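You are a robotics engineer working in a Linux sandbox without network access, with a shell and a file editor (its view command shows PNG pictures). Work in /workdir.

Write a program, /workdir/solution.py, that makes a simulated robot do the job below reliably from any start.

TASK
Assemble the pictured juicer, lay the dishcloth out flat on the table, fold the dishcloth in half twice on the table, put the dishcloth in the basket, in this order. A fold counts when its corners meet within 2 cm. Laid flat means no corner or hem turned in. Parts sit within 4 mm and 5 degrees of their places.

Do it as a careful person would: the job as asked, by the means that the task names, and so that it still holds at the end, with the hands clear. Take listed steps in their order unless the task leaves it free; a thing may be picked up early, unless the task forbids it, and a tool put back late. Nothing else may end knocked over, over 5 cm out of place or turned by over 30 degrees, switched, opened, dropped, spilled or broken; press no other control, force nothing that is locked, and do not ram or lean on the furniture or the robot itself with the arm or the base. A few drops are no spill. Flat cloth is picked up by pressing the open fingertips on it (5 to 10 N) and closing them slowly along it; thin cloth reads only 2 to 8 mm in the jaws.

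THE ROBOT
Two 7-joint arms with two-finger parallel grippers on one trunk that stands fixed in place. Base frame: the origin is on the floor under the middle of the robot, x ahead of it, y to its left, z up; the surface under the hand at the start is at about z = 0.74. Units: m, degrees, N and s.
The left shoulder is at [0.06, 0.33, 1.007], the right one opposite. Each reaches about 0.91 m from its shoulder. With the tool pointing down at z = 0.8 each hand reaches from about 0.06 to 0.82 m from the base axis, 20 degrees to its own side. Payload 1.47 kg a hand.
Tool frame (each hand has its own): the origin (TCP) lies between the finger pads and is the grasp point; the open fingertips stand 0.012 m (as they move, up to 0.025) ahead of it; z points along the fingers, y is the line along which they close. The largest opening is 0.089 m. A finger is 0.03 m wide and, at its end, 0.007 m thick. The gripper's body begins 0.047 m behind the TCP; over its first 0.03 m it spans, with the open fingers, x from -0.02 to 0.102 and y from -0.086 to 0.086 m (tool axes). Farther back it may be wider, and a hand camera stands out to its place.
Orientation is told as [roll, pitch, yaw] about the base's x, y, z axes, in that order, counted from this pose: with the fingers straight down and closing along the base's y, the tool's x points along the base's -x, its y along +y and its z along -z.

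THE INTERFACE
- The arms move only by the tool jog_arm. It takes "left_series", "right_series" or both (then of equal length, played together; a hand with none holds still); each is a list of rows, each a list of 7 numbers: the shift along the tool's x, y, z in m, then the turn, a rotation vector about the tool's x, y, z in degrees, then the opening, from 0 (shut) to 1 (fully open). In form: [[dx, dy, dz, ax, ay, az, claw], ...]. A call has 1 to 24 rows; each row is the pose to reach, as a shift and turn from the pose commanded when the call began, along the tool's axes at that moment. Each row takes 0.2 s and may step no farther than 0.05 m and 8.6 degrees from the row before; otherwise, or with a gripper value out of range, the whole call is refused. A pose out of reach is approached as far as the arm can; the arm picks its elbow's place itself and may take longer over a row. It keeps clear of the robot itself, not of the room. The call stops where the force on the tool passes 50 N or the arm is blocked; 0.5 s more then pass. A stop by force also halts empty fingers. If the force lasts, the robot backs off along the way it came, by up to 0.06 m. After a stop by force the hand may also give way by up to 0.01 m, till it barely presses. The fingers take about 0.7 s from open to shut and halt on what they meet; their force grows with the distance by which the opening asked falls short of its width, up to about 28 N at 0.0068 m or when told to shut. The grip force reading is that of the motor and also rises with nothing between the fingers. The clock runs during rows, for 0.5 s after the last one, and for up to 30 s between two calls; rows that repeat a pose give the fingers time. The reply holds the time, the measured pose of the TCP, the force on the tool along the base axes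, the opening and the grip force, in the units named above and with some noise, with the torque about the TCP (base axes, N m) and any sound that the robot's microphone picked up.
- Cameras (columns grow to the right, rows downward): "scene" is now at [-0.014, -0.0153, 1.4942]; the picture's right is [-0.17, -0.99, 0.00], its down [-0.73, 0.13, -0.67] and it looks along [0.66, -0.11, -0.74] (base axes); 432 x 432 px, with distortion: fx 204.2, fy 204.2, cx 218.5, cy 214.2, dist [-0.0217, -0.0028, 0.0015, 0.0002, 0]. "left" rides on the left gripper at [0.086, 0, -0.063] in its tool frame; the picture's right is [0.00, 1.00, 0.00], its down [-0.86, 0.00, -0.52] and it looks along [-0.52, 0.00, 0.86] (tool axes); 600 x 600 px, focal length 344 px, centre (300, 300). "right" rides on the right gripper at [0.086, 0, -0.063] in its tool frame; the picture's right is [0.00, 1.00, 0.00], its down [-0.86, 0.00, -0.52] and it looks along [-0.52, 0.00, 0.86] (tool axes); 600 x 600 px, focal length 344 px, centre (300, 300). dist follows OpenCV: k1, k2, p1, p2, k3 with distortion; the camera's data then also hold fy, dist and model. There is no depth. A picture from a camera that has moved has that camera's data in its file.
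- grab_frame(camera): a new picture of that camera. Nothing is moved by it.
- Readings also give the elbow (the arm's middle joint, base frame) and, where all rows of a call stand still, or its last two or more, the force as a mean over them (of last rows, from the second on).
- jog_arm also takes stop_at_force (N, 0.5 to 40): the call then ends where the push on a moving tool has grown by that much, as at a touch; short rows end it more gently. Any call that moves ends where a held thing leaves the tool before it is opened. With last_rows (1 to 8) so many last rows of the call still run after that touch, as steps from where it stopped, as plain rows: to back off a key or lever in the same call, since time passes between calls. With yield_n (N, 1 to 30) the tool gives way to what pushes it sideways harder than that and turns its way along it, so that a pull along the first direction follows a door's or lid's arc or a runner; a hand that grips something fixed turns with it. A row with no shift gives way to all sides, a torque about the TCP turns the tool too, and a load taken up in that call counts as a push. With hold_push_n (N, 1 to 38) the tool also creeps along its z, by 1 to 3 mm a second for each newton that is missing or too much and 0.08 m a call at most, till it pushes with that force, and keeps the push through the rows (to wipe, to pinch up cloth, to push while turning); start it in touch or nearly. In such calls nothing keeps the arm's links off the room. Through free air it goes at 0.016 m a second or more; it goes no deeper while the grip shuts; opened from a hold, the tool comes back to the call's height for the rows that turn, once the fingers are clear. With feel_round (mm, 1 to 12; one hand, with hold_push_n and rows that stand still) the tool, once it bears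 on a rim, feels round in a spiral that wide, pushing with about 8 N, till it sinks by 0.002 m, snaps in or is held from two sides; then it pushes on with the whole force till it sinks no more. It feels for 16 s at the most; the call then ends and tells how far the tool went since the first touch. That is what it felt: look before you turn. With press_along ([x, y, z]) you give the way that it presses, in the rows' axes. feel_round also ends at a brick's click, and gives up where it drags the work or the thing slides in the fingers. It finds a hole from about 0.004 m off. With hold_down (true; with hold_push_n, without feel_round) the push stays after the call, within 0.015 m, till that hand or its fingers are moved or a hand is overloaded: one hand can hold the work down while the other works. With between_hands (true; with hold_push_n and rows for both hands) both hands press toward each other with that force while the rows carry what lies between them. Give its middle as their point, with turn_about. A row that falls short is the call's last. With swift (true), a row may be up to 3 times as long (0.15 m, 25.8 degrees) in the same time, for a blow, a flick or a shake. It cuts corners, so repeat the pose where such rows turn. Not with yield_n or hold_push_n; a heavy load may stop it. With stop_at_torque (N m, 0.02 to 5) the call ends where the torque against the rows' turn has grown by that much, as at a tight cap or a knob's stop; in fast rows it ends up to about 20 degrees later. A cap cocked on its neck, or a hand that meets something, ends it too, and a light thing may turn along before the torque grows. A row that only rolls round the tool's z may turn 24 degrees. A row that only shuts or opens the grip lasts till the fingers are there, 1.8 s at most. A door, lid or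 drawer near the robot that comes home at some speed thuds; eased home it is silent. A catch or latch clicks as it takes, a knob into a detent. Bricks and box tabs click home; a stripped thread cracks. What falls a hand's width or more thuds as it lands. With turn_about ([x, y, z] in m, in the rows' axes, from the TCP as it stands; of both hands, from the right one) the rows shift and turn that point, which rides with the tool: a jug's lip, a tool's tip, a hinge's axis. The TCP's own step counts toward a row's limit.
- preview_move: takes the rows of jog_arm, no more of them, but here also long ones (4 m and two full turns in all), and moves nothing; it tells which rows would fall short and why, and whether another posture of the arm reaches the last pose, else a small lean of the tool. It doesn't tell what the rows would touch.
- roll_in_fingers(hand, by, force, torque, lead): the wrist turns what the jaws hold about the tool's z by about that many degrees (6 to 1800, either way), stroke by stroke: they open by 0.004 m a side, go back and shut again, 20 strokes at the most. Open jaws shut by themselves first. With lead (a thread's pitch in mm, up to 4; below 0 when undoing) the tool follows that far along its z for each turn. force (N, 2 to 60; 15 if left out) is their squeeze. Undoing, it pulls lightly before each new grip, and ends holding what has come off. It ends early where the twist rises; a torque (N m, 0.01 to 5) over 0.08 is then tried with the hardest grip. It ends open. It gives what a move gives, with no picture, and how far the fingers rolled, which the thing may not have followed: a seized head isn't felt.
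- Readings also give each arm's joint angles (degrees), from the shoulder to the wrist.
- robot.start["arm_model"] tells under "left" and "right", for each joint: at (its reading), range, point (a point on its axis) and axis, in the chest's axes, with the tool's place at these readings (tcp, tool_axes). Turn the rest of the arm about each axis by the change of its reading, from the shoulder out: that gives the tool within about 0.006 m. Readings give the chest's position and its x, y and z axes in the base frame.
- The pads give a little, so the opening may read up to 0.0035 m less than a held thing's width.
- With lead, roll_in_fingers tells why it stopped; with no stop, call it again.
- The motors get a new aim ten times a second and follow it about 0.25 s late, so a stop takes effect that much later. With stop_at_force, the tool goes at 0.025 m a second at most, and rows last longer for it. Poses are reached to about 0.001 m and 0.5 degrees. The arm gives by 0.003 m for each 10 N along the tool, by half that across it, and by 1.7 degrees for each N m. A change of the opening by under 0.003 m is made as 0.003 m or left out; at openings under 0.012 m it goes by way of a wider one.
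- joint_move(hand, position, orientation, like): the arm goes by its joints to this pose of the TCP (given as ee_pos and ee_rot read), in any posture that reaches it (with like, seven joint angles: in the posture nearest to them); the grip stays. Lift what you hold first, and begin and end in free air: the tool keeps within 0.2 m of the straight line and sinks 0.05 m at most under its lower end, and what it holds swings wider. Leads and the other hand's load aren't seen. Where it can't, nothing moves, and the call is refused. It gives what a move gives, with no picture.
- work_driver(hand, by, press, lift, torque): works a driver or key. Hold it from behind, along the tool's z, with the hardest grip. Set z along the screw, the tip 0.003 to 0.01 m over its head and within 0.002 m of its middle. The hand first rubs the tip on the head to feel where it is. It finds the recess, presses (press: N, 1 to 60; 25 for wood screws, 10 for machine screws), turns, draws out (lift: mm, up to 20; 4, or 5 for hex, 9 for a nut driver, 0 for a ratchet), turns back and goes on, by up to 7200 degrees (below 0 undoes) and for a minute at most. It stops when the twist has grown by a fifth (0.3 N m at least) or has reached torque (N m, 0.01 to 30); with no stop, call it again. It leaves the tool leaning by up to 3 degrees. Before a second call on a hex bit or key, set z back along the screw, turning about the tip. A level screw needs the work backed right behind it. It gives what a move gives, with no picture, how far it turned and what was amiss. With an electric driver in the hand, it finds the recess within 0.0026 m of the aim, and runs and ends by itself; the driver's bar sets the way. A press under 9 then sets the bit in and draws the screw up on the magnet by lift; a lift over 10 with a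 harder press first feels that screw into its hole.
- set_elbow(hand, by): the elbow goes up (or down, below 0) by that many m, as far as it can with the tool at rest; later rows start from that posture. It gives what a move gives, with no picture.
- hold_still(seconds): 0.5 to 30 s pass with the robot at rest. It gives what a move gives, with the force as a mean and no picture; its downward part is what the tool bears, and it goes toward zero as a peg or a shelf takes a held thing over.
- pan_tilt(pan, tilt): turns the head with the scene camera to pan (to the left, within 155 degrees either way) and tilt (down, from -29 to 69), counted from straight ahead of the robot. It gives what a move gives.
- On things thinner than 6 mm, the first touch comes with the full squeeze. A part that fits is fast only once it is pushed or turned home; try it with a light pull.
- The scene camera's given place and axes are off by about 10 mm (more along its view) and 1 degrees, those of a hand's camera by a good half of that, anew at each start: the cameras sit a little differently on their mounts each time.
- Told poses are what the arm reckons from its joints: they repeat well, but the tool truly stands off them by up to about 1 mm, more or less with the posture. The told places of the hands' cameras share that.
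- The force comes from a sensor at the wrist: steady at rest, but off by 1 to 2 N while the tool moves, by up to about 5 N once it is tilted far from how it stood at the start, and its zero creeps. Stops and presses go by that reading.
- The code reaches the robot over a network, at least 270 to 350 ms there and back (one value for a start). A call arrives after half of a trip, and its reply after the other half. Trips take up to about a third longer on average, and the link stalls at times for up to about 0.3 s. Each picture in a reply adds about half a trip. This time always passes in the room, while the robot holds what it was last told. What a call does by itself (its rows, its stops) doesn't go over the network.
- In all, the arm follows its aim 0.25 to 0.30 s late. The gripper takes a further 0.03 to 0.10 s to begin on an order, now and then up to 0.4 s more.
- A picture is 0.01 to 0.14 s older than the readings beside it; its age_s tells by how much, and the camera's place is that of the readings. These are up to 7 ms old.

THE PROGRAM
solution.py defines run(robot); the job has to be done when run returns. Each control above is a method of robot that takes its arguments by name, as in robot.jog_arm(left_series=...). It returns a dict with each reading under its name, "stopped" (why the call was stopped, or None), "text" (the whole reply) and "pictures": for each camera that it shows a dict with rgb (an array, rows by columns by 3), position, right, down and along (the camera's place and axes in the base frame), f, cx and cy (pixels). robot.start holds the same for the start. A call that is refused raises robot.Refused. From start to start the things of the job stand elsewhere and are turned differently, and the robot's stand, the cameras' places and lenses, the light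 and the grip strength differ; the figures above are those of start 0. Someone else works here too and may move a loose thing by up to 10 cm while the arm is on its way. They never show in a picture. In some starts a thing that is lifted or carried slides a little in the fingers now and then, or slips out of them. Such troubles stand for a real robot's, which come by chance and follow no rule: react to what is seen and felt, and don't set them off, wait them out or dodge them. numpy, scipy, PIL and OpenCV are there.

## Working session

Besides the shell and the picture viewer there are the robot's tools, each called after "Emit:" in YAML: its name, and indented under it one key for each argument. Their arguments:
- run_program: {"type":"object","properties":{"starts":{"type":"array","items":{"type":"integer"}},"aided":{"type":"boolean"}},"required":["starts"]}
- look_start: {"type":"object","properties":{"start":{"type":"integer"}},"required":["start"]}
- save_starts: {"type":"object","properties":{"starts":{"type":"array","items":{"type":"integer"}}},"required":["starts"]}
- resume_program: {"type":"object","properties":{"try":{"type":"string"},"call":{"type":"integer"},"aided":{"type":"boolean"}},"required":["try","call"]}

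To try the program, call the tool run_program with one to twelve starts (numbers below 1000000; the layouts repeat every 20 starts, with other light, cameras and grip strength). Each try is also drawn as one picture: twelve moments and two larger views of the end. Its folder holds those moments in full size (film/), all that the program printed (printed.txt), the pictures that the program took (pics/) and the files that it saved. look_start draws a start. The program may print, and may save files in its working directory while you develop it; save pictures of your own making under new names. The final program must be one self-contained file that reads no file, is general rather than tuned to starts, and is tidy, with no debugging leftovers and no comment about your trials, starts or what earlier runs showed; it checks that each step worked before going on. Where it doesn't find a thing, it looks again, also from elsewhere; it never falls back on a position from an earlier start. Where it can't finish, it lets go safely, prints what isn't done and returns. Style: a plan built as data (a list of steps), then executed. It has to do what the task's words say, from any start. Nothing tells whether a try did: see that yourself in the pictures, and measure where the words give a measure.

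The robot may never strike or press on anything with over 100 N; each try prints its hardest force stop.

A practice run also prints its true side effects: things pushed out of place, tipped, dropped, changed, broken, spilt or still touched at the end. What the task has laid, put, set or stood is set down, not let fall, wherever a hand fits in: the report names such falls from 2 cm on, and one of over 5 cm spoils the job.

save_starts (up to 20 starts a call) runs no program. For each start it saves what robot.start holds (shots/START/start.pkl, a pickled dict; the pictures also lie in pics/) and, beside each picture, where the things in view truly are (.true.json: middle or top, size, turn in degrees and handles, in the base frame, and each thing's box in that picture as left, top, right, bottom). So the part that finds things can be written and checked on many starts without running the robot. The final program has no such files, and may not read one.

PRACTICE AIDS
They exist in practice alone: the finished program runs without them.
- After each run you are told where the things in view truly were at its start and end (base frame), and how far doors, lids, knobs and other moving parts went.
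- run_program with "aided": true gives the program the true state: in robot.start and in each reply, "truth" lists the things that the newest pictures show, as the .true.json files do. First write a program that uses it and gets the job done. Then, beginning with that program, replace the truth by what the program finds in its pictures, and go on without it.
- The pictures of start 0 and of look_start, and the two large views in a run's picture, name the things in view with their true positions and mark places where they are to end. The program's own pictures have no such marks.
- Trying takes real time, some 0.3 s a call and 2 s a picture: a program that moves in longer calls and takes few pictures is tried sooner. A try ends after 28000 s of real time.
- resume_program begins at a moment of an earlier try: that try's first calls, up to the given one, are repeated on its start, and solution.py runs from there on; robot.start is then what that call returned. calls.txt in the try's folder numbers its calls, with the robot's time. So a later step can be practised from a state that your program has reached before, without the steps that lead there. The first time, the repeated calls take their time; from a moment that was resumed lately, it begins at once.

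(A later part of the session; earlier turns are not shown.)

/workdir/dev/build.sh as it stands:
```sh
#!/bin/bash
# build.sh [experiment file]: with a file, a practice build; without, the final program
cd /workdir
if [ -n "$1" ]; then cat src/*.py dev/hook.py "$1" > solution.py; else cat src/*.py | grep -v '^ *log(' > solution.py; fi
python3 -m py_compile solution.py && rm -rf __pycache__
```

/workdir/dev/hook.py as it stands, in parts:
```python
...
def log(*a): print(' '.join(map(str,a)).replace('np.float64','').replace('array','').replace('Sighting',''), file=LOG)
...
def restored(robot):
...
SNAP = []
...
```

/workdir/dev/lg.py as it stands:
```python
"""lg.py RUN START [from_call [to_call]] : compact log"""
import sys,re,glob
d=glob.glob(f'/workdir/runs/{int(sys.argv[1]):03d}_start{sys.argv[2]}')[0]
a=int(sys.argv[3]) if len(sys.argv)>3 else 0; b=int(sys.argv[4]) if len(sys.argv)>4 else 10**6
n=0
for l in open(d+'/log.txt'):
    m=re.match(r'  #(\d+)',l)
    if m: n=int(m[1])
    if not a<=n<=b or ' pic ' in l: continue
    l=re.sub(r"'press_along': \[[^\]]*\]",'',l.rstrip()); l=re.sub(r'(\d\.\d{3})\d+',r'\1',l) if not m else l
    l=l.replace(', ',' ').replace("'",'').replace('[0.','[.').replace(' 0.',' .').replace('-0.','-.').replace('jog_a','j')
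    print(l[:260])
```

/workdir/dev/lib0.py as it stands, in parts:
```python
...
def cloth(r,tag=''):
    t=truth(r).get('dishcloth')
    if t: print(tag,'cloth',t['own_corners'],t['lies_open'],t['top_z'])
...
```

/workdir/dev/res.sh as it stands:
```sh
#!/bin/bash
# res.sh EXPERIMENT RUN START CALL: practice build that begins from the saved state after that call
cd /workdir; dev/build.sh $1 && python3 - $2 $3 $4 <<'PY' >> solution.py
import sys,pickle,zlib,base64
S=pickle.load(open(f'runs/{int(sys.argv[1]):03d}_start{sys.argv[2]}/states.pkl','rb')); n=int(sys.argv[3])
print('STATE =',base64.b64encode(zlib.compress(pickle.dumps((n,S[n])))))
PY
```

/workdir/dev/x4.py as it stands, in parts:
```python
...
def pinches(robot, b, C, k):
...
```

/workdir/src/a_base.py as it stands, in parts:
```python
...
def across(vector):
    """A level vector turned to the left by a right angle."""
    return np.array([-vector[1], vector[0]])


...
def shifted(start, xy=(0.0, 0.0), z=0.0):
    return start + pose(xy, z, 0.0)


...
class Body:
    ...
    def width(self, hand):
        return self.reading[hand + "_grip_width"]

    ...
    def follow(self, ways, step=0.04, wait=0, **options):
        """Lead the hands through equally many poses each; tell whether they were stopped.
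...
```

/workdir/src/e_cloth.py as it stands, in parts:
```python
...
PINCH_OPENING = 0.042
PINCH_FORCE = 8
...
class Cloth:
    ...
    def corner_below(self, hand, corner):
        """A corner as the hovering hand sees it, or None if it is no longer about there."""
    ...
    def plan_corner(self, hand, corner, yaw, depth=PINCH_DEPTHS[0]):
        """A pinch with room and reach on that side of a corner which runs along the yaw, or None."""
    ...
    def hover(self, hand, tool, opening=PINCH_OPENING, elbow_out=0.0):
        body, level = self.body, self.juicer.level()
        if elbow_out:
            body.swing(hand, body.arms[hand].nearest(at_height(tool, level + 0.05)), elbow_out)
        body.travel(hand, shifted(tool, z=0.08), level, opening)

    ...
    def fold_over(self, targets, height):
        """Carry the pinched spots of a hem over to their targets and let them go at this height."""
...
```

```bash
cd /workdir && cat src/b_parts.py src/c_juicer.py
```

```text
# ---------------------------------------------------------------- finding the juicer's parts

TRAY = TABLE + 0.004


@dataclass(frozen=True)
class Part:
    """A round part.  Its rings are given by radius and height over its foot, in mm.

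    edges are (radius, height, weight); a weight below zero marks a ring of radial slots.
    patches are (colour, radius, height, weight); below zero, the colour must be absent.
    """
    name: str
    radius: float
    height: float
    edges: tuple
    patches: tuple


STAND = Part("stand", 0.066, 0.028,
             ((59.5, 27.5, 0.35), (53.25, 27, 0.25), (65, 12, 0.2), (66, 0, 0.2), (51, 16, 0.2)),
             (("green", 56, 28, 0.4), ("green", 62, 14, 0.4), ("green", 76, 14, -0.8)))
CUP = Part("cup", 0.0555, 0.075, ((55.5, 75, 0.4), (52, 74.5, 0.4), (47, 5, 0.3), (50, 0.5, 0.3)),
           (("pale", 20, 5, 0.2),))
STRAINER = Part("strainer", 0.06, 0.026,
                ((60.25, 15.5, 0.3), (50.25, 25.5, 0.2), (53.25, 25, 0.15), (46.75, 4, 0.1),
                 (36, 4, -0.35)),
                (("pale", 20, 4, 0.15), ("pale", 56, 16, 0.15)))
SIEVE = Part("sieve", 0.045, 0.026, ((45.25, 2, 0.45), (31, 2.5, 0.45), (38.25, 3, -0.1)),
             (("orange", 32.5, 2, 0.3), ("orange", 43.5, 2, 0.3), ("orange", 20, 2, -0.3),
              ("orange", 54, 2, -0.3)))
LIME = Part("lime cone", 0.019, 0.034, ((19.25, 8, 0.8), (8, 26.5, 0.1), (2, 33.5, 0.1)),
            (("green", 14, 15, 0.4), ("green", 3, 30, 0.2), ("green", 27, 8, -0.6)))
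LEMON = Part("lemon cone", 0.029, 0.054, ((29, 10, 0.85), (2, 54, 0.15)),
             (("yellow", 23, 20, 0.4), ("yellow", 8, 42, 0.2), ("yellow", 39, 8, -0.6)))
DOME = Part("dome", 0.0595, 0.069,
            ((59, 30.5, 0.35), (39.75, 51, 0.3), (12, 54, 0.4), (5, 68.5, 0.2)),
            (("pale", 25, 51, 0.2),))
GRIP = Part("grip", 0.0145, 0.023, ((15, 15, 0.45), (12.25, 22, 0.55)),
            (("yellow", 10, 23, 0.6), ("yellow", 23, 15, -0.6)))
PARTS = (STAND, LEMON, SIEVE, LIME, GRIP, STRAINER, DOME, CUP)


@dataclass(frozen=True)
class Sighting:
    """The middle of a part's foot, its lean as a rotation vector, and how well it fitted."""
    foot: np.ndarray
    score: float = 0.0
    tilt: tuple = (0.0, 0.0)

    @property
    def axes(self):
        return turn([*self.tilt, 0.0])


def circle(count):
    angles = np.linspace(0, 2 * np.pi, count, endpoint=False)
    return np.column_stack([np.cos(angles), np.sin(angles), np.zeros(count)])


def ring_kernels(radius, step):
    """Filters that average along a ring: plainly, and against its doubled normal angle."""
    reach = math.ceil(radius / step) + 1
    x, y = np.mgrid[-reach:reach + 1, -reach:reach + 1]
    weight = np.maximum(0, 1 - abs(np.hypot(x, y) - radius / step))
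    weight, angle = weight / weight.sum(), np.arctan2(x, y)
    return [(weight * wave).astype(np.float32) for wave in (1, np.cos(2 * angle), np.sin(2 * angle))]


def scan_rings(part, views, foot, reach, step=0.0015, taken=()):
    """The place within reach of a foot, and at its height, where the part fits best.

    It does not stand in the places that are taken, given as (foot, radius).
    """
    margin = part.radius + 0.014
    grid = Map(foot, np.add(reach, margin), step)
    total, count = 0, 0
    for view in views:
        score = 0
        for radius, z, weight in part.edges:
            field = edge_field(grid.of(view, view.light, foot[2] + z / 1000), 0.02)
            _, cosine, sine = ring_kernels(radius / 1000, step)
            score += weight * (cv2.filter2D(field[..., 0], -1, cosine)
                               + cv2.filter2D(field[..., 1], -1, sine))
        for colour, radius, z, weight in part.patches:
            seen = grid.of(view, view.colours[colour], foot[2] + z / 1000)
            score += weight * cv2.filter2D(seen, -1, ring_kernels(radius / 1000, step)[0])
        unhidden = grid.of(view, view.unhidden, foot[2] + part.height / 2)
        shown = cv2.blur(unhidden, (2 * round(part.radius / step) + 1,) * 2) ** 2
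        total, count = total + shown * score, count + shown
    scores = np.where((abs(grid.xy - foot[:2]) <= reach).all(2), total / (count + 0.3), -1)
    for other, radius in taken:
        scores[np.linalg.norm(grid.xy - other[:2], axis=2) < radius] = -1
    return Sighting(np.r_[grid.peak(scores), foot[2]], float(scores.max()))


def fit_rings(part, views, guess, free=2):
    """Lay the part's rings on the edges in the views.

    Two free numbers fit its place, three also its height and five also its lean.
    """
    spokes = circle(90)
    radii, heights, weights = np.array(part.edges, float).T
    rings = (radii[:, None, None] * spokes + heights[:, None, None] * UP) / 1000
    scale = np.array([0.001, 0.001, 0.001, 1.0, 1.0])
    numbers = np.r_[guess.foot, guess.tilt] / scale

    def score(values, fields):
        values = np.r_[values, numbers[free:]] * scale
        points = rings @ turn([*values[3:], 0.0]).T + values[:3]
        total = 0.0
        for view, field in zip(views, fields):
            pixels = view.pixels(points)
            run = np.roll(pixels, 1, 1) - np.roll(pixels, -1, 1)
            angle = 2 * np.arctan2(run[..., 0], -run[..., 1])
            edge = view.sample(field, points)
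            total += weights @ (edge[..., 0] * np.cos(angle) + edge[..., 1] * np.sin(angle)).mean(1)
        return total / len(views)

    for blur, stride in ((2.0, 1.5), (0.6, 0.4)):
        fields = [cv2.GaussianBlur(view.edges, (0, 0), blur) for view in views]
        simplex = numbers[:free] + stride * np.vstack([np.zeros(free), np.eye(free)])
        best = minimize(lambda values: -score(values, fields), numbers[:free], method="Nelder-Mead",
                        options={"initial_simplex": simplex, "xatol": 0.04, "fatol": 1e-3})
        numbers[:free] = best.x
    numbers *= scale
    return Sighting(numbers[:3], -float(best.fun), tuple(numbers[3:].tolist()))


def best_bearing(views, images, seen, points, weights):
    """The turn about a part's axis at which weighted points (mm) meet the highest values."""
    angles = np.arange(-180, 180, 0.5)
    places = np.einsum("tab,pb->tpa", turn(angles[:, None] * UP), np.array(points) / 1000)
    places = places @ seen.axes.T + seen.foot
    score = 0
    for view, image in zip(views, images):
        shown = view.sample(view.unhidden, places).min(1) > 0.9
        if shown.any():
            values = view.sample(image, places) @ weights
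            score += np.where(shown, values - np.median(values[shown]), 0)
    return float(angles[np.argmax(score)])


def handle_bearing(views, cup):
    """Where the cup's white handle points."""
    path = ((62, 64), (68, 64), (74, 63), (80, 60), (84, 52), (85, 44))
    points = [(r, side, z) for side in (-2, 2, -13, 13) for r, z in path]
    images = [view.light[..., 2].copy() for view in views]
    return best_bearing(views, images, cup, points, np.repeat([1, 1, -1, -1], len(path)))


def tab_bearing(views, sieve):
    """Where one of the sieve's two upright tabs stands."""
    points = list(itertools.product((-43, -40, -37, -34, 34, 37, 40, 43), (-1, 1), (9, 14, 19, 24)))
    images = [np.clip(view.tint[0], 0.3, 0.9) for view in views]
    return best_bearing(views, images, sieve, points, np.ones(len(points)))


def support(part, views, seen):
    """The height of what a part stands on: the bare table or the tray."""
    around = np.r_[seen.foot[:2], TABLE] + circle(36) * (part.radius + 0.012)
    wood, pale = (sum(view.sample(view.colours[name], around).sum() for view in views)
                  for name in ("wood", "pale"))
    return TABLE if wood > pale else TRAY


# ---------------------------------------------------------------- assembling the juicer

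@dataclass(frozen=True)
class Fitting:
    """How a part is taken and where it sits.

    The fingertips reach down to `tips` over its foot and `aside` from its axis, around a
    spot `width` thick.  Seated, its foot is `seat` over the foot of `base`, the part that
    centres it, and has `play` to either side.  It wedges in over the last `taper` of the way.
    """
    part: Part
    base: Part
    seat: float
    tips: float
    width: float
    aside: float = 0.0
    play: float = 0.0
    taper: float = 0.0
    clicks: bool = False


CUP_TAPER = 4.5
HANDLE_BEARING = -90.0
PITCHES = (0, 7, -7, 14, -14)
PART_SURVEY = (((0.45, 0.3), 0.46, 40, 31), ((0.48, 0.25), 0.42, 90, 10), ((0.45, 0.35), 0.42, 180, 0),
               ((0.5, 0.1), 0.46, 180, -20), ((0.45, 0.15), 0.42, 260, 10))
CLOTH_SURVEY = (((0.45, -0.3), 0.42, 180, 0), ((0.6, -0.15), 0.47, 180, -25), ((0.5, -0.1), 0.42, 100, 10),
                ((0.5, -0.15), 0.42, 260, 10), ((0.55, -0.1), 0.48, 320, 31))


def survey(body, hand, stations):
    return body.survey(hand, [viewpoint((*xy, TABLE), *rest) for xy, *rest in stations])


def hand_points(tool, opening):
    """Points on the outside of the fingers and under the gripper's body."""
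    body = itertools.product(np.linspace(-0.02, 0.102, 7), np.linspace(-0.05, 0.05, 5), [-0.047])
    return np.vstack([*finger_points(opening), *body]) @ axes_of(tool).T + tool[:3]


def carried(tool, start, end, twist=0.0):
    """The tool pose that takes a held part from one sighting to another, twisted on its axis."""
    change = end.axes @ turn(twist * UP) @ start.axes.T
    return pose_of(end.foot + change @ (tool[:3] - start.foot), change @ axes_of(tool))


class Juicer:
    """The parts, where they were last seen, and the left hand's work on them."""

    def __init__(self, body):
        self.body = body
        self.seen, self.homes, self.stack, self.views = {}, {}, [STAND], []
        self.handle = HANDLE_BEARING

    # Looking

    def search(self):
        """Find the stand and the loose parts from high above."""
        self.body.park("right")
        self.views, taken = survey(self.body, "left", PART_SURVEY), []
        for part in PARTS:
            if part is STAND or part not in self.stack:
                seen = scan_rings(part, self.views, np.array([0.5, 0.22, TRAY]), (0.3, 0.44), 0.002, taken)
                log("search", part.name, seen, SPY.foot(part))
                if seen.score > 0.5 or part not in self.seen:
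                    taken.append((seen.foot, part.radius))
                    self.note(part, replace(seen, foot=np.r_[seen.foot[:2], support(part, self.views, seen)]))

    def note(self, part, seen):
        """Remember where a part is; the parts that are assembled move together."""
        shift = np.r_[(seen.foot - self.seen.get(part, seen).foot)[:2], 0]
        if part in self.stack and length(shift) > 0.004:
            for other in self.stack:
                self.seen[other] = replace(self.seen[other], foot=self.seen[other].foot + shift)
        self.seen[part] = seen
        if self.is_loose(part):
            self.homes[part] = seen

    def is_loose(self, part):
        return self.seen[part].foot[2] < TRAY + 0.002

    def from_above(self, part, rolls=(0, 45, -45, 90, -90)):
        """A picture from as straight above a part as the arm can get."""
        body, target = self.body, self.seen[part].foot + part.height * UP
        inward = body.arms["left"].heading(target) + 180
        for slant, roll in itertools.product((0, 15, 30), rolls):
            tool = viewpoint(target, 0.19, inward + roll, slant)
            if body.reaches("left", tool, at_height(tool, max(tool[2], self.level()))):
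                self.travel(tool, FULL_OPENING)
                return body.look("left")
        raise Trouble(f"the {part.name} is out of reach")

    def true_up(self):
        """Shift the left camera's mount so that the stand is seen in one place from all sides."""
        terms, feet = [], []
        for roll in (100, -100, 0):
            view = self.from_above(STAND, (roll, roll / 2, 0))
            seen = fit_rings(STAND, [view], scan_rings(STAND, [view], self.seen[STAND].foot, 0.008))
            terms.append(np.c_[np.eye(2), -view.axes[:2, :2]])
            feet.append(seen.foot[:2] - self.seen[STAND].foot[:2])
        terms, feet = np.vstack([*terms, np.diag([0, 0, 0.2, 0.2])]), np.r_[np.ravel(feet), np.zeros(4)]
        answer = np.linalg.lstsq(terms, feet)[0]
        log("true_up", answer, terms @ answer - feet)
        if abs(terms @ answer - feet).max() < 0.001:
            self.body.cameras["left"][0][:2] += answer[2:]

    def locate(self, part):
        """Measure a part from above; look farther afield if it has gone."""
        for _ in range(4):
            view, foot = self.from_above(part), self.seen[part].foot
            near = scan_rings(part, [view], foot, 0.008)
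            log("locate", part.name, near, SPY.foot(part))
            if near.score > 0.58:
                self.note(part, fit_rings(part, [view], near))
                return view
            taken = [(seen.foot, other.radius) for other, seen in self.seen.items()
                     if other is not part and not (part in self.stack and other in self.stack)]
            far = scan_rings(part, [view], foot, 0.14, 0.002, taken)
            log("  far", far)
            if far.score < 0.55:
                self.search()
            elif part in self.stack:
                self.note(part, far)
            else:
                self.note(part, replace(far, foot=np.r_[far.foot[:2], support(part, [view], far)]))
        raise Trouble(f"the {part.name} is not to be seen standing anywhere")

    # Moving

    def top(self, parts):
        return max(self.seen[part].foot[2] + part.height for part in parts)

    def level(self):
        """The height at which the empty hand clears all parts."""
        return self.top(self.seen) + 0.06

    def travel(self, goal, opening=None, hanging=0.0):
        """Take the left hand to a pose, over all the parts on the way."""
        self.body.travel("left", goal, self.level() + hanging, opening)

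    def clearance(self, part, tool, opening):
        points, least = hand_points(tool, opening), 0.015
        for other, seen in self.seen.items():
            if other is not part:
                radius = 0.092 if other is CUP else other.radius
                beside = np.linalg.norm(points[:, :2] - seen.foot[:2], axis=1) - radius
                least = min(least, np.maximum(beside, points[:, 2] - seen.foot[2] - other.height).min())
        return least

    def grasps(self, fitting, views):
        """Ways to take an upright part, as (side, yaw, lean, yaw at its seat)."""
        part, level = fitting.part, np.zeros(2)
        if part is CUP:
            handle = handle_bearing(views, self.seen[part])
            return [(handle + 180, handle + flip, toward(handle) * CUP_TAPER, HANDLE_BEARING + flip)
                    for flip in (-90, 90)]
        if part is SIEVE:
            tab = tab_bearing(views, self.seen[part])
            return [(side, side, level, self.handle + 180) for side in (tab, tab + 180)]
        return [(0, yaw, level, self.handle + 180) for yaw in range(0, 360, 15)]

    def choose_grasp(self, fitting, views, opening):
        """The reachable grasp with the most room, and the hand's yaw at the part's seat."""
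        part, arm, choices = fitting.part, self.body.arms["left"], []
        for (side, yaw, lean, seat_yaw), pitch in itertools.product(self.grasps(fitting, views), PITCHES):
            tips = fitting.tips + FINGER_WIDTH / 2 * abs(toward(pitch)[1])
            tool = tips_at(fitting.aside * toward(side), tips, yaw, lean + pitch * toward(yaw), fitting.width)
            tool = carried(tool, Sighting(np.zeros(3)), self.seen[part])
            rolls = abs(arm.roll(tool)) + abs(arm.roll(pose(self.seen[STAND].foot, 0, seat_yaw)))
            camera_to_leaflet = max(0.3, -toward(yaw)[0]) * (part is SIEVE)
            merit = (self.clearance(part, tool, opening) - 0.02 * camera_to_leaflet - 1e-5 * rolls
                     - 0.001 * abs(pitch))
            choices.append((merit, tool, seat_yaw))
        for _, tool, seat_yaw in sorted(choices, key=lambda choice: -choice[0]):
            if self.body.reaches("left", tool, at_height(tool, self.level() + fitting.tips)):
                return tool, seat_yaw
        raise Trouble(f"the {part.name} is out of reach")

    def holds(self, fitting):
        return -0.0033 < self.body.width("left") - fitting.width < 0.0022

    def let_go(self, fitting, seen):
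        body = self.body
        body.grip("left", fitting.width + 0.008, rows=2)
        self.seen[fitting.part] = seen
        body.move("left", at_height(body.aim["left"], seen.foot[2] + fitting.part.height + 0.045))

    def take(self, fitting):
        """Grasp a part and lift it; tell how it is held, or None if that has not worked."""
        body, part = self.body, fitting.part
        above = self.locate(part)
        seen, opening = self.seen[part], fitting.width + (0.022 if fitting.width < 0.02 else 0.014)
        tool, _ = self.choose_grasp(fitting, [above, *self.views], opening)
        self.travel(at_height(tool, seen.foot[2] + part.height + 0.085), FULL_OPENING)
        slanted = body.look("left")
        again = fit_rings(part, [slanted], seen)
        log("take", seen, again, SPY.foot(part))
        if again.score < 0.4 or length(again.foot - seen.foot) > 0.004:
            return None
        tool, seat_yaw = self.choose_grasp(fitting, [above, slanted], opening)
        body.settle("left", np.r_[at_height(tool, max(tool[2], seen.foot[2] + part.height + 0.034)), opening])
        if body.move("left", tool, stop_at_force=6):
            return None
        body.grip("left", 0, rows=4)
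        if not self.holds(fitting):
            body.grip("left", opening)
            return None
        grasp = body.tool("left")
        if not fitting.aside:
            closing = axes_of(grasp)[:, 1]
            seen = replace(seen, foot=seen.foot - closing * (closing @ (seen.foot - grasp[:3])))
        log("held", seen, SPY.foot(part))
        body.move("left", shifted(body.aim["left"], z=0.02), step=0.01)
        return grasp, seen, seat_yaw

    def seat_of(self, fitting):
        """Where a part belongs: on its base, and as near the stand's axis as its play allows."""
        foot = self.seen[fitting.base].foot + fitting.seat * UP
        off = (self.seen[STAND].foot - foot)[:2]
        return Sighting(foot + np.r_[unit(off) * min(length(off), fitting.play), 0])

    def lower(self, seat, force=4):
        """Lower the held part till it bears; tell how far short of its seat that is."""
        self.body.move("left", shifted(seat, z=-0.008), stop_at_force=force, step=0.003)
        return self.body.tool("left")[2] - seat[2]

    def insert(self, fitting, seat):
        """Lower the held part into its seat, feeling for it if it lands on a rim."""
        body, slack = self.body, 0.004 if fitting.clicks else 0.0025
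        short = self.lower(seat)
        log("touch", round(short * 1000, 1), SPY.foot(fitting.part), SPY.foot(fitting.base))
        if slack < short < fitting.taper and self.holds(fitting):
            short = self.lower(seat, force=9)
            log("pushed", round(short * 1000, 1), SPY.foot(fitting.part), SPY.foot(fitting.base))
        if slack < short < 0.03 and self.holds(fitting):
            body.move("left", body.aim["left"], wait=3, hold_push_n=9, feel_round=5)
            body.move("left", shifted(body.aim["left"], z=0.003))
            short = self.lower(at_height(body.aim["left"], seat[2]))
            log("felt", round(short * 1000, 1), SPY.foot(fitting.part), SPY.foot(fitting.base))
        return -0.004 < short < slack and self.holds(fitting)

    def put(self, fitting, grasp, held, seat_yaw):
        """Set the held part in its seat, or back where it stood if it does not go in."""
        body, goal = self.body, self.seat_of(fitting)
        seat = carried(grasp, held, goal, seat_yaw - grasp[5])
        over = shifted(seat, z=self.top(self.stack) - goal.foot[2] + 0.022)
        self.travel(over, hanging=fitting.tips)
        body.settle("left", over)
        if self.holds(fitting) and self.insert(fitting, seat):
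            self.let_go(fitting, goal)
            return True
        if self.holds(fitting):
            home = self.homes[fitting.part]
            back = carried(grasp, held, home)
            self.travel(shifted(back, z=0.035), hanging=fitting.tips + 0.015)
            self.lower(back)
            self.let_go(fitting, home)
        return False

    def press(self, fitting):
        """Press a part home with the shut fingertips; tell whether it is home."""
        body, seen = self.body, self.seen[fitting.part]
        tool = tips_at(seen.foot, seen.foot[2] + fitting.part.height, body.aim["left"][5])
        for force in (28, 36):
            self.travel(shifted(tool, z=0.03), 0.0)
            body.settle("left", shifted(tool, z=0.01))
            body.move("left", shifted(tool, z=-0.016), stop_at_force=force, step=0.002)
            clicked, short = body.heard_click(), body.tool("left")[2] - tool[2]
            log("press", round(short * 1000, 1), clicked, SPY.foot(fitting.part))
            body.move("left", shifted(tool, z=0.02))
            if clicked:
                return True
        return abs(short) < 0.002

    def sits(self, fitting):
        """Whether the part is seen level in its place."""
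        part, goal = fitting.part, self.seen[fitting.base].foot + fitting.seat * UP
        view = self.from_above(part)
        seen = self.seen[part] = fit_rings(part, [view], scan_rings(part, [view], goal, 0.012))
        log("sits", seen, SPY.foot(part), "\n   fit5", fit_rings(part, [view], seen, 5))
        if part is CUP:
            self.handle = handle_bearing([view], seen)
        if part in (SIEVE, LIME, LEMON):
            strainer = fit_rings(STRAINER, [view], self.seen[STRAINER])
            log("   strainer", strainer, SPY.foot(STRAINER))
            self.note(STRAINER, strainer)
            goal[:2] = strainer.foot[:2]
        return seen.score > 0.5 and length(seen.foot - goal) < 0.004

    def fit(self, fitting):
        """Put one part on the juicer."""
        log("=====", fitting.part.name)
        for attempt in range(6):
            if (attempt or fitting.base is STAND) and self.is_loose(fitting.part):
                self.locate(self.stack[-1])
            taken = self.take(fitting)
            if (taken and self.put(fitting, *taken) and (not fitting.clicks or self.press(fitting))
                    and self.sits(fitting)):
                self.stack.append(fitting.part)
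                return
            log("RETRY", SPY.foot(fitting.part))
        raise Trouble(f"the {fitting.part.name} does not sit in its place")


FITTINGS = (
    Fitting(CUP, STAND, seat=0.016, tips=0.05, width=0.0056, aside=0.0507, taper=0.009),
    Fitting(STRAINER, CUP, seat=0.063, tips=0.006, width=0.01, play=0.001),
    Fitting(SIEVE, STRAINER, seat=0.004, tips=0.007, width=0.004, aside=0.03, play=0.0005),
    Fitting(LIME, STRAINER, seat=0.004, tips=0.005, width=0.038, clicks=True),
    Fitting(LEMON, LIME, seat=0.0, tips=0.005, width=0.058),
    Fitting(DOME, STRAINER, seat=0.016, tips=0.0555, width=0.012, play=0.001),
    Fitting(GRIP, DOME, seat=0.0545, tips=0.006, width=0.029, clicks=True),
)
```

```bash
cd /workdir && python3 dev/sheet.py 35 41 44 46 47 48 49 s210 && python3 dev/lg.py 35 47 126 160 | cut -c1-230
```

```text
look (OUT area .117 whole 1 size .399 .299 [(0.209 -.547 .8) (0.505 -.545 .81) (0.501 -.15 .57) (0.208 -.153 .86)] (CLOTH [[.206 -.154 .742] [.211 -.546 .749] [.503 -.55 .741] [.499 -.157 .756]] 1.0 .756))
rect [-.002  .001 -.001 -.000] -.004 .004 [(0.86) (0.8) (0.81) (0.57)]
STEP fold the dishcloth once
  #127 331.6 j 16  r [.4901 -.5333 .8446] [2.1 -.1 87.6] F[-.1 -.1 .2] w0.0416
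below right [ .505 -.544] (([ .505 -.547 ]) (0.79)) (CLOTH [[.206 -.154 .742] [.211 -.546 .749] [.503 -.55 .741] [.499 -.157 .756]] 1.0 .756)
  #129 334.1 j 5  r [.4906 -.5355 .7766] [2.2 -.1 88.6] F[.0 .1 .4] w0.0416
  #130 339.3 j 21 {hold_push_n: 8} r [.4732 -.5354 .7664] [1.7 .1 88.7] F[1.97 .25 8.08] w0.0026
  #131 340.6 j 2  r [.4695 -.5351 .7734] [2.2 -.1 88.7] F[-.1 .0 .4] w0.0026
pinched right .002 (CLOTH [[.212 -.155 .742] [.216 -.55 .749] [.469 -.546 .748] [.506 -.17 .756]] .97 .766)
  #132 346.5 j 24  l [.4873 -.1623 .9407] [2.1 -.1 96.5] F[.2 -.7 -.4] w0.0416
  #133 348.1 j 3  l [.4878 -.1631 .8445] [2.1 .0 96.4] F[.1 -.7 .4] w0.0416
below left [ .501 -.150] (([ .507 -.162]) (0.78)) (CLOTH [[.212 -.155 .742] [.216 -.55 .749] [.469 -.546 .748] [.506 -.17 .756]] .97 .766)
  #135 350.7 j 5  l [.4926 -.1741 .7761] [2.1 .0 91.7] F[-.2 -1.5 .3] w0.0416
  #136 355.9 j 21 {hold_push_n: 8} l [.475 -.1764 .7659] [1.6 .4 91.6] F[2.69 -1.21 8.02] w0.002
  #137 357.2 j 2  l [.4717 -.1745 .7718] [2.0 .0 91.4] F[.2 -1.1 -.2] w0.002
pinched left .002 (CLOTH [[.219 -.148 .743] [.212 -.542 .749] [.469 -.546 .748] [.472 -.174 .771]] .92 .771)
TROUBLE the dishcloth has moved
  #138 358.3 j 1  l [.4714 -.1745 .7717] [.0 -.1 91.4] F[.4 -1.2 .2] w0.002 r [.4695 -.5348 .7695] [.0 .2 88.7] F[-.1 .5 .2] w0.0026
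  #139 362.6 j 17 {hold_push_n: 4} l [.4915 -.175 .7656] [.1 .3 91.8] F[-.7 -1.6 3.6] w0.0422 r [.4896 -.5357 .7655] [.2 .2 88.8] F[-1.1 .7 4.1] w0.0419
  #140 364.6 j 5  l [.4919 -.1746 .8234] [-.1 .2 91.8] F[-.2 -1.1 -.3] w0.0419 r [.4901 -.5355 .8243] [-.1 .2 88.8] F[-.2 .2 .0] w0.0416
released (CLOTH [[.219 -.148 .742] [.212 -.542 .749] [.504 -.549 .741] [.505 -.168 .757]] 1.0 .757)
wall 763 sim 364.6
```

View /workdir/v/m.png

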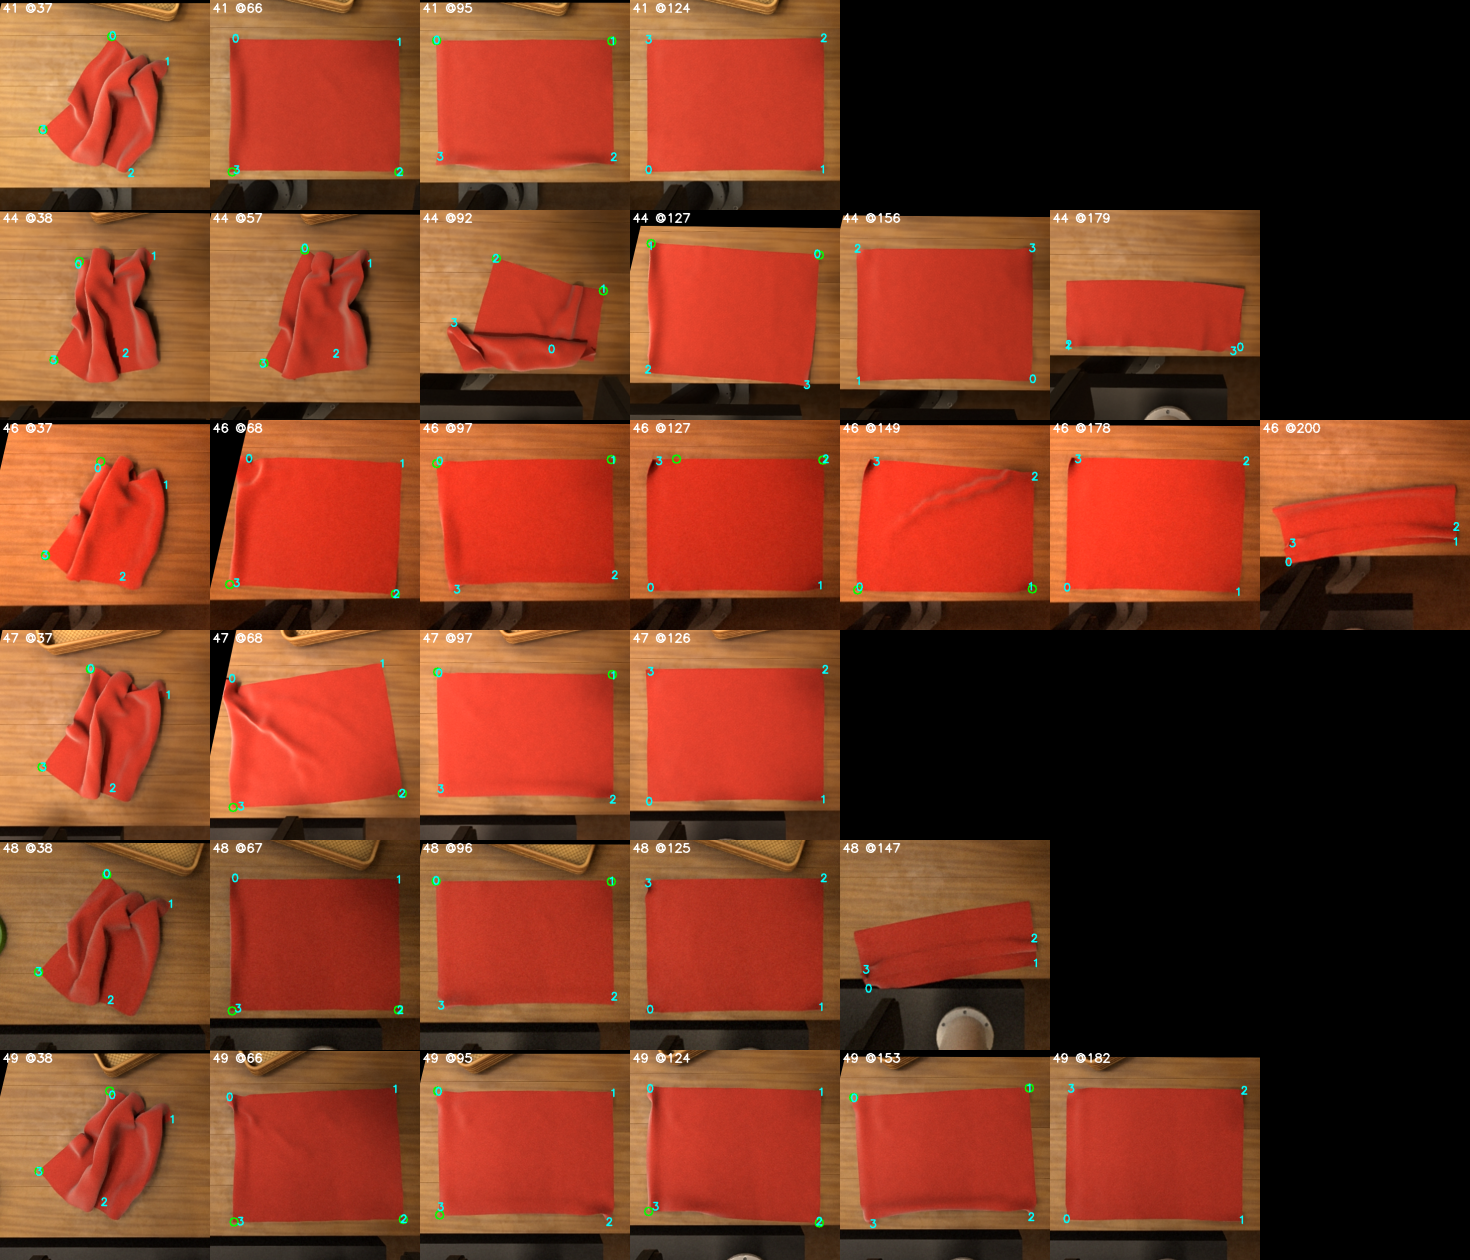

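```bash
cd /workdir && python3 dev/lg.py 35 48 125 160 | cut -c1-250; echo; python3 dev/lg.py 35 46 178 210 | cut -c1-250; ls runs/035_start48 runs/035_start48/pics | head -70 | tr '\n' ' '
```

```text
look (OUT area .117 whole 1 size .399 .300 [(0.208 -.493 .73) (0.502 -.495 .87) (0.496 -.101 .41) (0.204 -.103 .73)] (CLOTH [[.208 -.105 .757] [.213 -.49 .754] [.503 -.496 .741] [.492 -.101 .757]] 1.0 .757))
rect [-.006  .000 -.002  -.001] -.004 .003 [(0.73) (0.73) (0.87) (0.41)]
STEP fold the dishcloth once
  #126 312.4 j 16  r [.4871 -.4845 .8439] [1.9 .0 89.8] F[.3 .4 .4] w0.0425
below right [ .502 -.495] (([ .502 -.496]) (0.88)) (CLOTH [[.208 -.105 .757] [.213 -.49 .754] [.503 -.496 .741] [.492 -.101 .757]] 1.0 .757)
  #128 314.9 j 5  r [.4868 -.4857 .7755] [1.9 .0 89.8] F[.4 .4 .2] w0.0425
  #129 319.9 j 21 {hold_push_n: 8} r [.4698 -.4865 .766] [1.6 .1 89.9] F[2.54 .96 7.95] w0.0025
  #130 321.1 j 2  r [.4658 -.4859 .7737] [2.1 .1 89.9] F[.3 .5 .0] w0.0025
pinched right .002 (CLOTH [[.208 -.106 .757] [.216 -.494 .753] [.465 -.494 .749] [.494 -.104 .756]] .98 .766)
  #131 326.7 j 24  l [.4843 -.1146 .9088] [2.1 -.1 94.9] F[.2 .2 .7] w0.0421
  #132 328.7 j 2  l [.4826 -.1135 .8443] [2.1 .0 94.9] F[-.1 .1 .3] w0.0421
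below left [ .496 -.101] (([ .498 -.099]) (0.53)) (CLOTH [[.208 -.106 .757] [.216 -.494 .753] [.465 -.494 .749] [.494 -.104 .756]] .98 .766)
  #134 331.0 j 5  l [.4853 -.1122 .7763] [2.1 .1 95.4] F[.0 -.1 .4] w0.0421
  #135 336.0 j 21 {hold_push_n: 8} l [.4664 -.1143 .7663] [1.8 .1 95.6] F[1.56 .46 7.77] w0.0115
  #136 337.3 j 2  l [.4642 -.113 .7723] [2.1 -.2 95.5] F[-.1 .2 .1] w0.0112
pinched left .011 (CLOTH [[.214 -.102 .756] [.214 -.491 .753] [.465 -.494 .749] [.467 -.108 .76]] .95 .766)
  #137 344.2 j 24  l [.2421 -.1085 .7709] [.0 .2 95.6] F[-.1 -1.6 2.8] w0.0022 r [.2454 -.4832 .7714] [-.1 -.1 90.0] F[.6 1.5 .5] w0.0025
over (CLOTH [[.204 -.092 .741] [.214 -.487 .753] [.246 -.491 .746] [.242 -.103 .759]] .51 .769)
  #138 349.9 j 20  l [.1691 -.1154 .7704] [.0 .1 95.6] F[.4 .1 .5] w0.0418 r [.1718 -.4835 .7717] [-.3 -.1 90.1] F[.5 .6 .4] w0.0425
  #139 351.6 j 4  l [.1683 -.1152 .8296] [.0 .1 95.6] F[.2 .3 .3] w0.0418 r [.1721 -.4831 .8322] [.1 .1 90.1] F[.3 .4 .0] w0.0425
released (CLOTH [[.162 -.112 .721] [.219 -.488 .751] [.275 -.485 .746] [.203 -.106 .763]] .51 .763)
  #140 354.9 j 9  l [.1682 -.1162 1.1196] [.0 .0 95.6] F[-.1 .3 .4] w0.0418
  #141 357.9 joint 0  l [.3007 .5499 1.1196] [.0 .0 -179.9] F[-.2 .1 .4] w0.0418
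  #142 361.0 j 8  r [.1709 -.484 1.0976] [.2 .0 90.1] F[.9 .6 .1] w0.0425
  #143 363.9 joint 0  r [.3071 -.3779 1.0995] [.0 16.2 179.9] F[.4 .5 -.5] w0.0425
  #144 365.7 j 3  r [.3071 -.3778 1.0996] [.0 16.2 179.9] F[.39 .34 -.41] w0.0889
  #146 368.6 joint 0  r [.404 -.2184 1.0709] [.1 .3 -179.8] F[.2 .4 .1] w0.0889
look (OUT area .057 whole 1 size .401 .151 [(0.161 -.189 .06) (0.216 -.491 .72) (0.359 -.475 .86) (0.29 -.08 .76) (0.172 -.101 .43)] (CLOTH [[.162 -.112 .721] [.219 -.488 .751] [.275 -.485 .746] [.204 -.106 .763]] .51 .763))
rect [-.004 -.002  .004 -.026] -.02 .002 [(0.43) (0.72) (0.86) (0.76)]
TROUBLE the corners of the first fold do not meet
  #148 371.8 j 3  l [.3 .5504 1.1205] [.0 .0 -179.9] F[.03 .03 .37] w0.0418
  #149 372.8 joint 0  l [.3 .5503 1.1205] [.0 .0 -179.9] F[.1 .1 .4] w0.0418
  #150 375.0 j 3  r [.404 -.2175 1.0707] [.1 .3 -179.8] F[.16 .42 .16] w0.0889
  #151 376.4 j 3  r [.4048 -.2179 1.1196] [.1 .3 -179.8] F[.5 .2 -.3] w0.0889
  #152 378.7 joint 0  r [.2995 -.5504 1.1201] [-.1 .0 -179.8] F[.4 .4 .2] w0.0889
wall 846 sim 378.7

look (OUT area .114 whole 1 size .398 .297 [(0.306 -.566 .85) (0.599 -.58 .81) (0.607 -.197 .41) (0.58 -.186 .08) (0.314 -.178 .74)] (CLOTH [[.316 -.18 .748] [.305 -.565 .75] [.6 -.583 .741] [.604 -.204 .764]] 1.0 .764))
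rect [-.007 -.000 -.013 -.000] -.010 .005 [(0.74) (0.85) (0.81) (0.41)]
STEP fold the dishcloth once
  #179 439.5 j 16  r [.5844 -.5687 .844] [1.9 .1 89.7] F[-.1 -.1 .5] w0.0425
below right [ .599 -.579] (([ .598 -.582 ]) (0.92)) (CLOTH [[.316 -.18 .748] [.305 -.565 .75] [.6 -.583 .741] [.604 -.204 .764]] 1.0 .764)
  #181 441.8 j 5  r [.5843 -.5702 .7762] [2.1 .1 89.2] F[.0 -.2 .6] w0.0425
  #182 446.8 j 21 {hold_push_n: 8} r [.5665 -.5707 .7658] [1.3 .3 89.5] F[1.82 .1 7.77] w0.0025
  #183 448.0 j 2  r [.5635 -.5701 .7725] [1.9 .2 89.5] F[.0 -.3 .4] w0.0025
pinched right .002 (CLOTH [[.318 -.181 .749] [.312 -.57 .749] [.563 -.582 .748] [.606 -.211 .765]] .97 .765)
  #184 453.6 j 24  l [.5795 -.1412 .9791] [2.8 17.2 94.6] F[-.4 .7 .5] w0.0415
  #185 455.6 j 5  l [.5918 -.2 .8472] [2.2 18.0 91.1] F[.4 -.2 .3] w0.0415
below left [ .606 -.196] (([ .609 -.203]) (0.38)) (CLOTH [[.318 -.181 .749] [.312 -.57 .749] [.562 -.582 .748] [.606 -.211 .765]] .97 .765)
  #187 457.9 j 5  l [.5843 -.2086 .7805] [2.1 18.1 93.0] F[.2 .3 .5] w0.0415
  #188 462.9 j 21 {hold_push_n: 8} l [.5671 -.2102 .7689] [1.8 18.1 93.1] F[2.22 -.24 7.92] w0.0025
  #189 464.1 j 2  l [.5597 -.2089 .774] [2.3 17.7 93.1] F[-.1 -.2 .2] w0.0025
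pinched left .002 (CLOTH [[.329 -.173 .749] [.308 -.563 .749] [.562 -.582 .748] [.559 -.207 .75]] .88 .765)
  #190 469.8 j 24  l [.3619 -.1952 .7753] [.1 .3 92.7] F[.0 -3.6 .4] w0.0025 r [.3423 -.5561 .7698] [.3 -.3 89.5] F[-.1 3.2 .8] w0.0025
over (CLOTH [[.314 -.171 .748] [.318 -.558 .748] [.342 -.568 .745] [.362 -.186 .753]] .45 .762)
  #191 475.0 j 22  l [.2781 -.1971 .7739] [.1 .2 92.8] F[.1 .0 .1] w0.0425 r [.2694 -.5567 .7699] [-.1 .1 89.3] F[-.1 -.1 .3] w0.0425
  #192 476.6 j 4  l [.2774 -.1967 .8338] [.1 .2 92.8] F[.1 -.1 -.2] w0.0425 r [.2689 -.5563 .8295] [-.2 .2 89.4] F[.1 -.1 .3] w0.0425
released (CLOTH [[.27 -.183 .748] [.316 -.559 .745] [.349 -.56 .745] [.312 -.192 .755]] .46 .759)
  #193 479.0 j 8  l [.2776 -.1959 1.1202] [.1 .3 92.7] F[.2 .2 -.2] w0.0425
  #194 482.5 joint 0  l [.3009 .5499 1.12] [-.2 .1 179.9] F[.1 -.1 .2] w0.0425
  #195 484.9 j 8  r [.2672 -.5545 1.1007] [-.2 .3 89.3] F[.0 -.3 .7] w0.0425
  #196 487.6 joint 0  r [.412 -.459 1.0992] [.1 16.1 -179.9] F[.0 -.3 .0] w0.0425
  #197 489.4 j 3  r [.412 -.4593 1.0992] [.1 16.1 180.0] F[-.12 -.3 .11] w0.0887
  #199 492.2 joint 0  r [.509 -.3002 1.0708] [.0 .0 -179.9] F[-.1 .0 .5] w0.0887
look (OUT area .050 whole 1 size .408 .139 [(0.319 -.559 .51) (0.445 -.557 .52) (0.389 -.153 .45) (0.262 -.178 .61)] (CLOTH [[.27 -.183 .748] [.316 -.559 .745] [.349 -.56 .745] [.312 -.192 .755]] .46 .759))
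rect [-.010 -.021   .012 -.017] -.009 .010 [(0.61) (0.51) (0.52) (0.45)]
TROUBLE the corners of the first fold do not meet
  #201 495.2 j 3  l [.2998 .55 1.1197] [-.2 .2 179.9] F[.2 .08 .21] w0.0425
  #202 496.3 joint 0  l [.2998 .5499 1.1197] [-.2 .1 179.9] F[.2 .1 .2] w0.0425
  #203 498.4 j 3  r [.5089 -.2996 1.0706] [.0 .0 -179.9] F[-.02 -.08 .45] w0.0887
  #204 499.9 j 3  r [.5087 -.2996 1.1204] [.0 .1 -179.9] F[.0 -.3 .3] w0.0887
  #205 502.5 joint 0  r [.3011 -.5494 1.1205] [.1 .0 -180.0] F[-.1 .2 .4] w0.0887
wall 1137 sim 502.5
runs/035_start48: calls.txt cameras.pkl film film.png log.txt pics printed.txt solution.py states.pkl truth.pkl  runs/035_start48/pics: 000_left.json 000_left.png 000_right.json 000_right.png 000_scene.json 000_scene.png 007_left.json 007_left.png 009_left.json 009_left.png 012_left.json 012_left.png 014_left.json 014_left.png 017_left.json 017_left.png 020_left.json 020_left.png 024_left.json 024_left.png 027_left.json 027_left.png 032_right.json 032_right.png 034_right.json 034_right.png 037_right.json 037_right.png 040_right.json 040_right.png 043_right.json 043_right.png 047_right.json 047_right.png 050_right.json 050_right.png 054_right.json 054_right.png 063_left.json 063_left.png 085_right.json 085_right.png 088_right.json 088_right.png 092_right.json 092_right.png 101_left.json 101_left.png 121_right.json 121_right.png 123_right.json 123_right.png 127_right.json 127_right.png 135_left.json 135_left.png 155_right.json 
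```

```bash
cd /workdir && ls runs/035_start46/pics runs/035_start47/pics runs/035_start41/pics | grep left.png | tr '\n' ' '; python3 - <<'E'
import cv2,glob,numpy as np
ims=[]
for s in (48,46,47,41):
    f=sorted(glob.glob(f'runs/035_start{s}/pics/*_left.png'))[-1]
    im=cv2.imread(f); ims.append(cv2.resize(im[150:550,100:500],(380,380)))
cv2.imwrite('v/m.png',np.hstack(ims))
E
```

```text
000_left.png 005_left.png 007_left.png 010_left.png 012_left.png 015_left.png 018_left.png 022_left.png 025_left.png 061_left.png 098_left.png 133_left.png 165_left.png 171_left.png 000_left.png 005_left.png 007_left.png 010_left.png 012_left.png 015_left.png 018_left.png 022_left.png 025_left.png 061_left.png 101_left.png 136_left.png 170_left.png 195_left.png 225_left.png 000_left.png 005_left.png 007_left.png 010_left.png 012_left.png 015_left.png 018_left.png 022_left.png 025_left.png 061_left.png 101_left.png 136_left.png 167_left.png 
```

View /workdir/v/m.png

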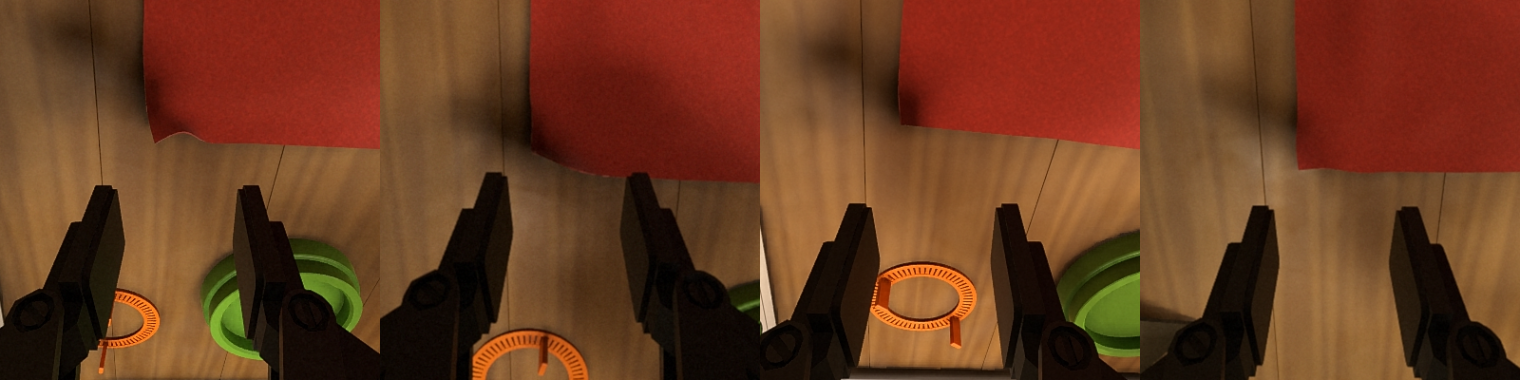

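```bash
cd /workdir && cat > dev/x7.py <<'E'
def pinch_both(b, C, pinches, extra=0.004):
    b.follow({h: [shifted(p.tool, z=0.04), shifted(p.tool, z=0.012)] for h, p in pinches.items()}, step=0.02)
    shares = np.r_[np.zeros(7), np.linspace(0, 1, 12)]
    b.follow({h: [np.r_[shifted(b.aim[h], s * (PINCH_OPENING / 2 + extra) * p.inward), (1 - s) * PINCH_OPENING] for s in shares] for h, p in pinches.items()}, wait=2, hold_push_n=PINCH_FORCE)
    log('closed', SPY.cloth())
    for _ in range(2):
        if not b.follow({h: [np.r_[shifted(p.tool, PINCH_OPENING / 2 * p.inward, 0.012), 0]] for h, p in pinches.items()}, wait=1): break
    C.pinches.update(pinches)
    log('pinched', b.width('left'), b.width('right'), SPY.cloth())
def experiment(robot):
    b, J, C = restored(robot); SNAP.extend(['right', 'left'])
    nl, nr, fr, fl = C.outline.quad; pinches = {}; targets = {}
    for h, c in (('right', fr), ('left', fl)):
        p = C.plan_corner(h, c, 90); C.hover(h, p.tool)
        seen = C.corner_below(h, c); pinches[h] = p = C.plan_corner(h, seen, 90)
        along = across(p.inward); targets[h] = (nr if h == 'right' else nl).place + along * (along @ (p.hem - seen.place))
    pinch_both(b, C, pinches); SPY.snap()
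    def wipe(outwards):
        SPY.snap()
        for op in (0.014, 0.028, 0.042):
            b.follow({h: [np.r_[shifted(b.aim[h], 0.007 * w), op]] for h, w in outwards.items()}, step=0.004, wait=1); SPY.snap(); log('open', SPY.cloth())
        for d in (0.012, 0.012, 0.012, 0.017):
            b.follow({h: [shifted(b.aim[h], d * w)] for h, w in outwards.items()}, step=0.004); SPY.snap(); log('wipe', SPY.cloth())
        b.follow({h: [shifted(b.aim[h], z=0.06)] for h in outwards}, step=0.02); SPY.snap(); log('released', SPY.cloth())
    C.wipe_out = wipe
    C.fold_over(targets, 0.008)
E
dev/res.sh dev/x7.py 35 46 178
```

```text
(no output)
```

Emit:
resume_program:
  try: "runs/035_start46"
  call: 178
  aided: true

```text
start 46: the program ran to its end; ended at 497 s after 40 calls; force stops 1, the hardest at 53 N; side effects: none; picture: runs/036_start46/film.png
truly, at the start (base frame, m): juicer stand middle [0.442, -0.045, 0.754], turned -112.0 degrees; juice cup middle [0.583, 0.335, 0.781], turned 10.0 degrees; pip strainer middle [0.407, 0.33, 0.757], turned -90.0 degrees; pulp sieve middle [0.615, -0.029, 0.753], turned -109.0 degrees; lemon cone middle [0.47, 0.21, 0.771], turned -90.0 degrees; dust dome middle [0.587, 0.19, 0.778], turned -90.0 degrees; lime cone middle [0.41, 0.162, 0.761], turned -90.0 degrees; dome grip middle [0.375, 0.226, 0.755], turned -90.0 degrees; dishcloth middle [0.471, -0.455, 0.75], its own corners [[0.592, -0.414, 0.741], [0.554, -0.567, 0.741], [0.348, -0.469, 0.741], [0.396, -0.295, 0.741]], 45% lying open; table top [0.685, 0.165, 0.74], turned 90.0 degrees; linen tray top [0.85, -0.393, 0.745], turned -72.0 degrees; draining tray middle [0.495, 0.262, 0.746], turned -90.0 degrees; basket middle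 [0.85, -0.393, 0.76], turned -72.0 degrees
truly, at the end (base frame, m): juicer stand middle [0.442, -0.045, 0.754], turned -112.0 degrees; juice cup middle [0.583, 0.335, 0.781], turned 10.0 degrees; pip strainer middle [0.407, 0.33, 0.757], turned -90.0 degrees; lemon cone middle [0.47, 0.21, 0.771], turned -90.0 degrees; lime cone middle [0.41, 0.162, 0.761], turned -90.0 degrees; dome grip middle [0.375, 0.226, 0.755], turned -90.0 degrees; dishcloth middle [0.352, -0.353, 0.743], its own corners [[0.252, -0.18, 0.734], [0.328, -0.541, 0.75], [0.363, -0.554, 0.746], [0.252, -0.21, 0.734]], 45% lying open; linen tray top [0.85, -0.393, 0.745], turned -72.0 degrees
```

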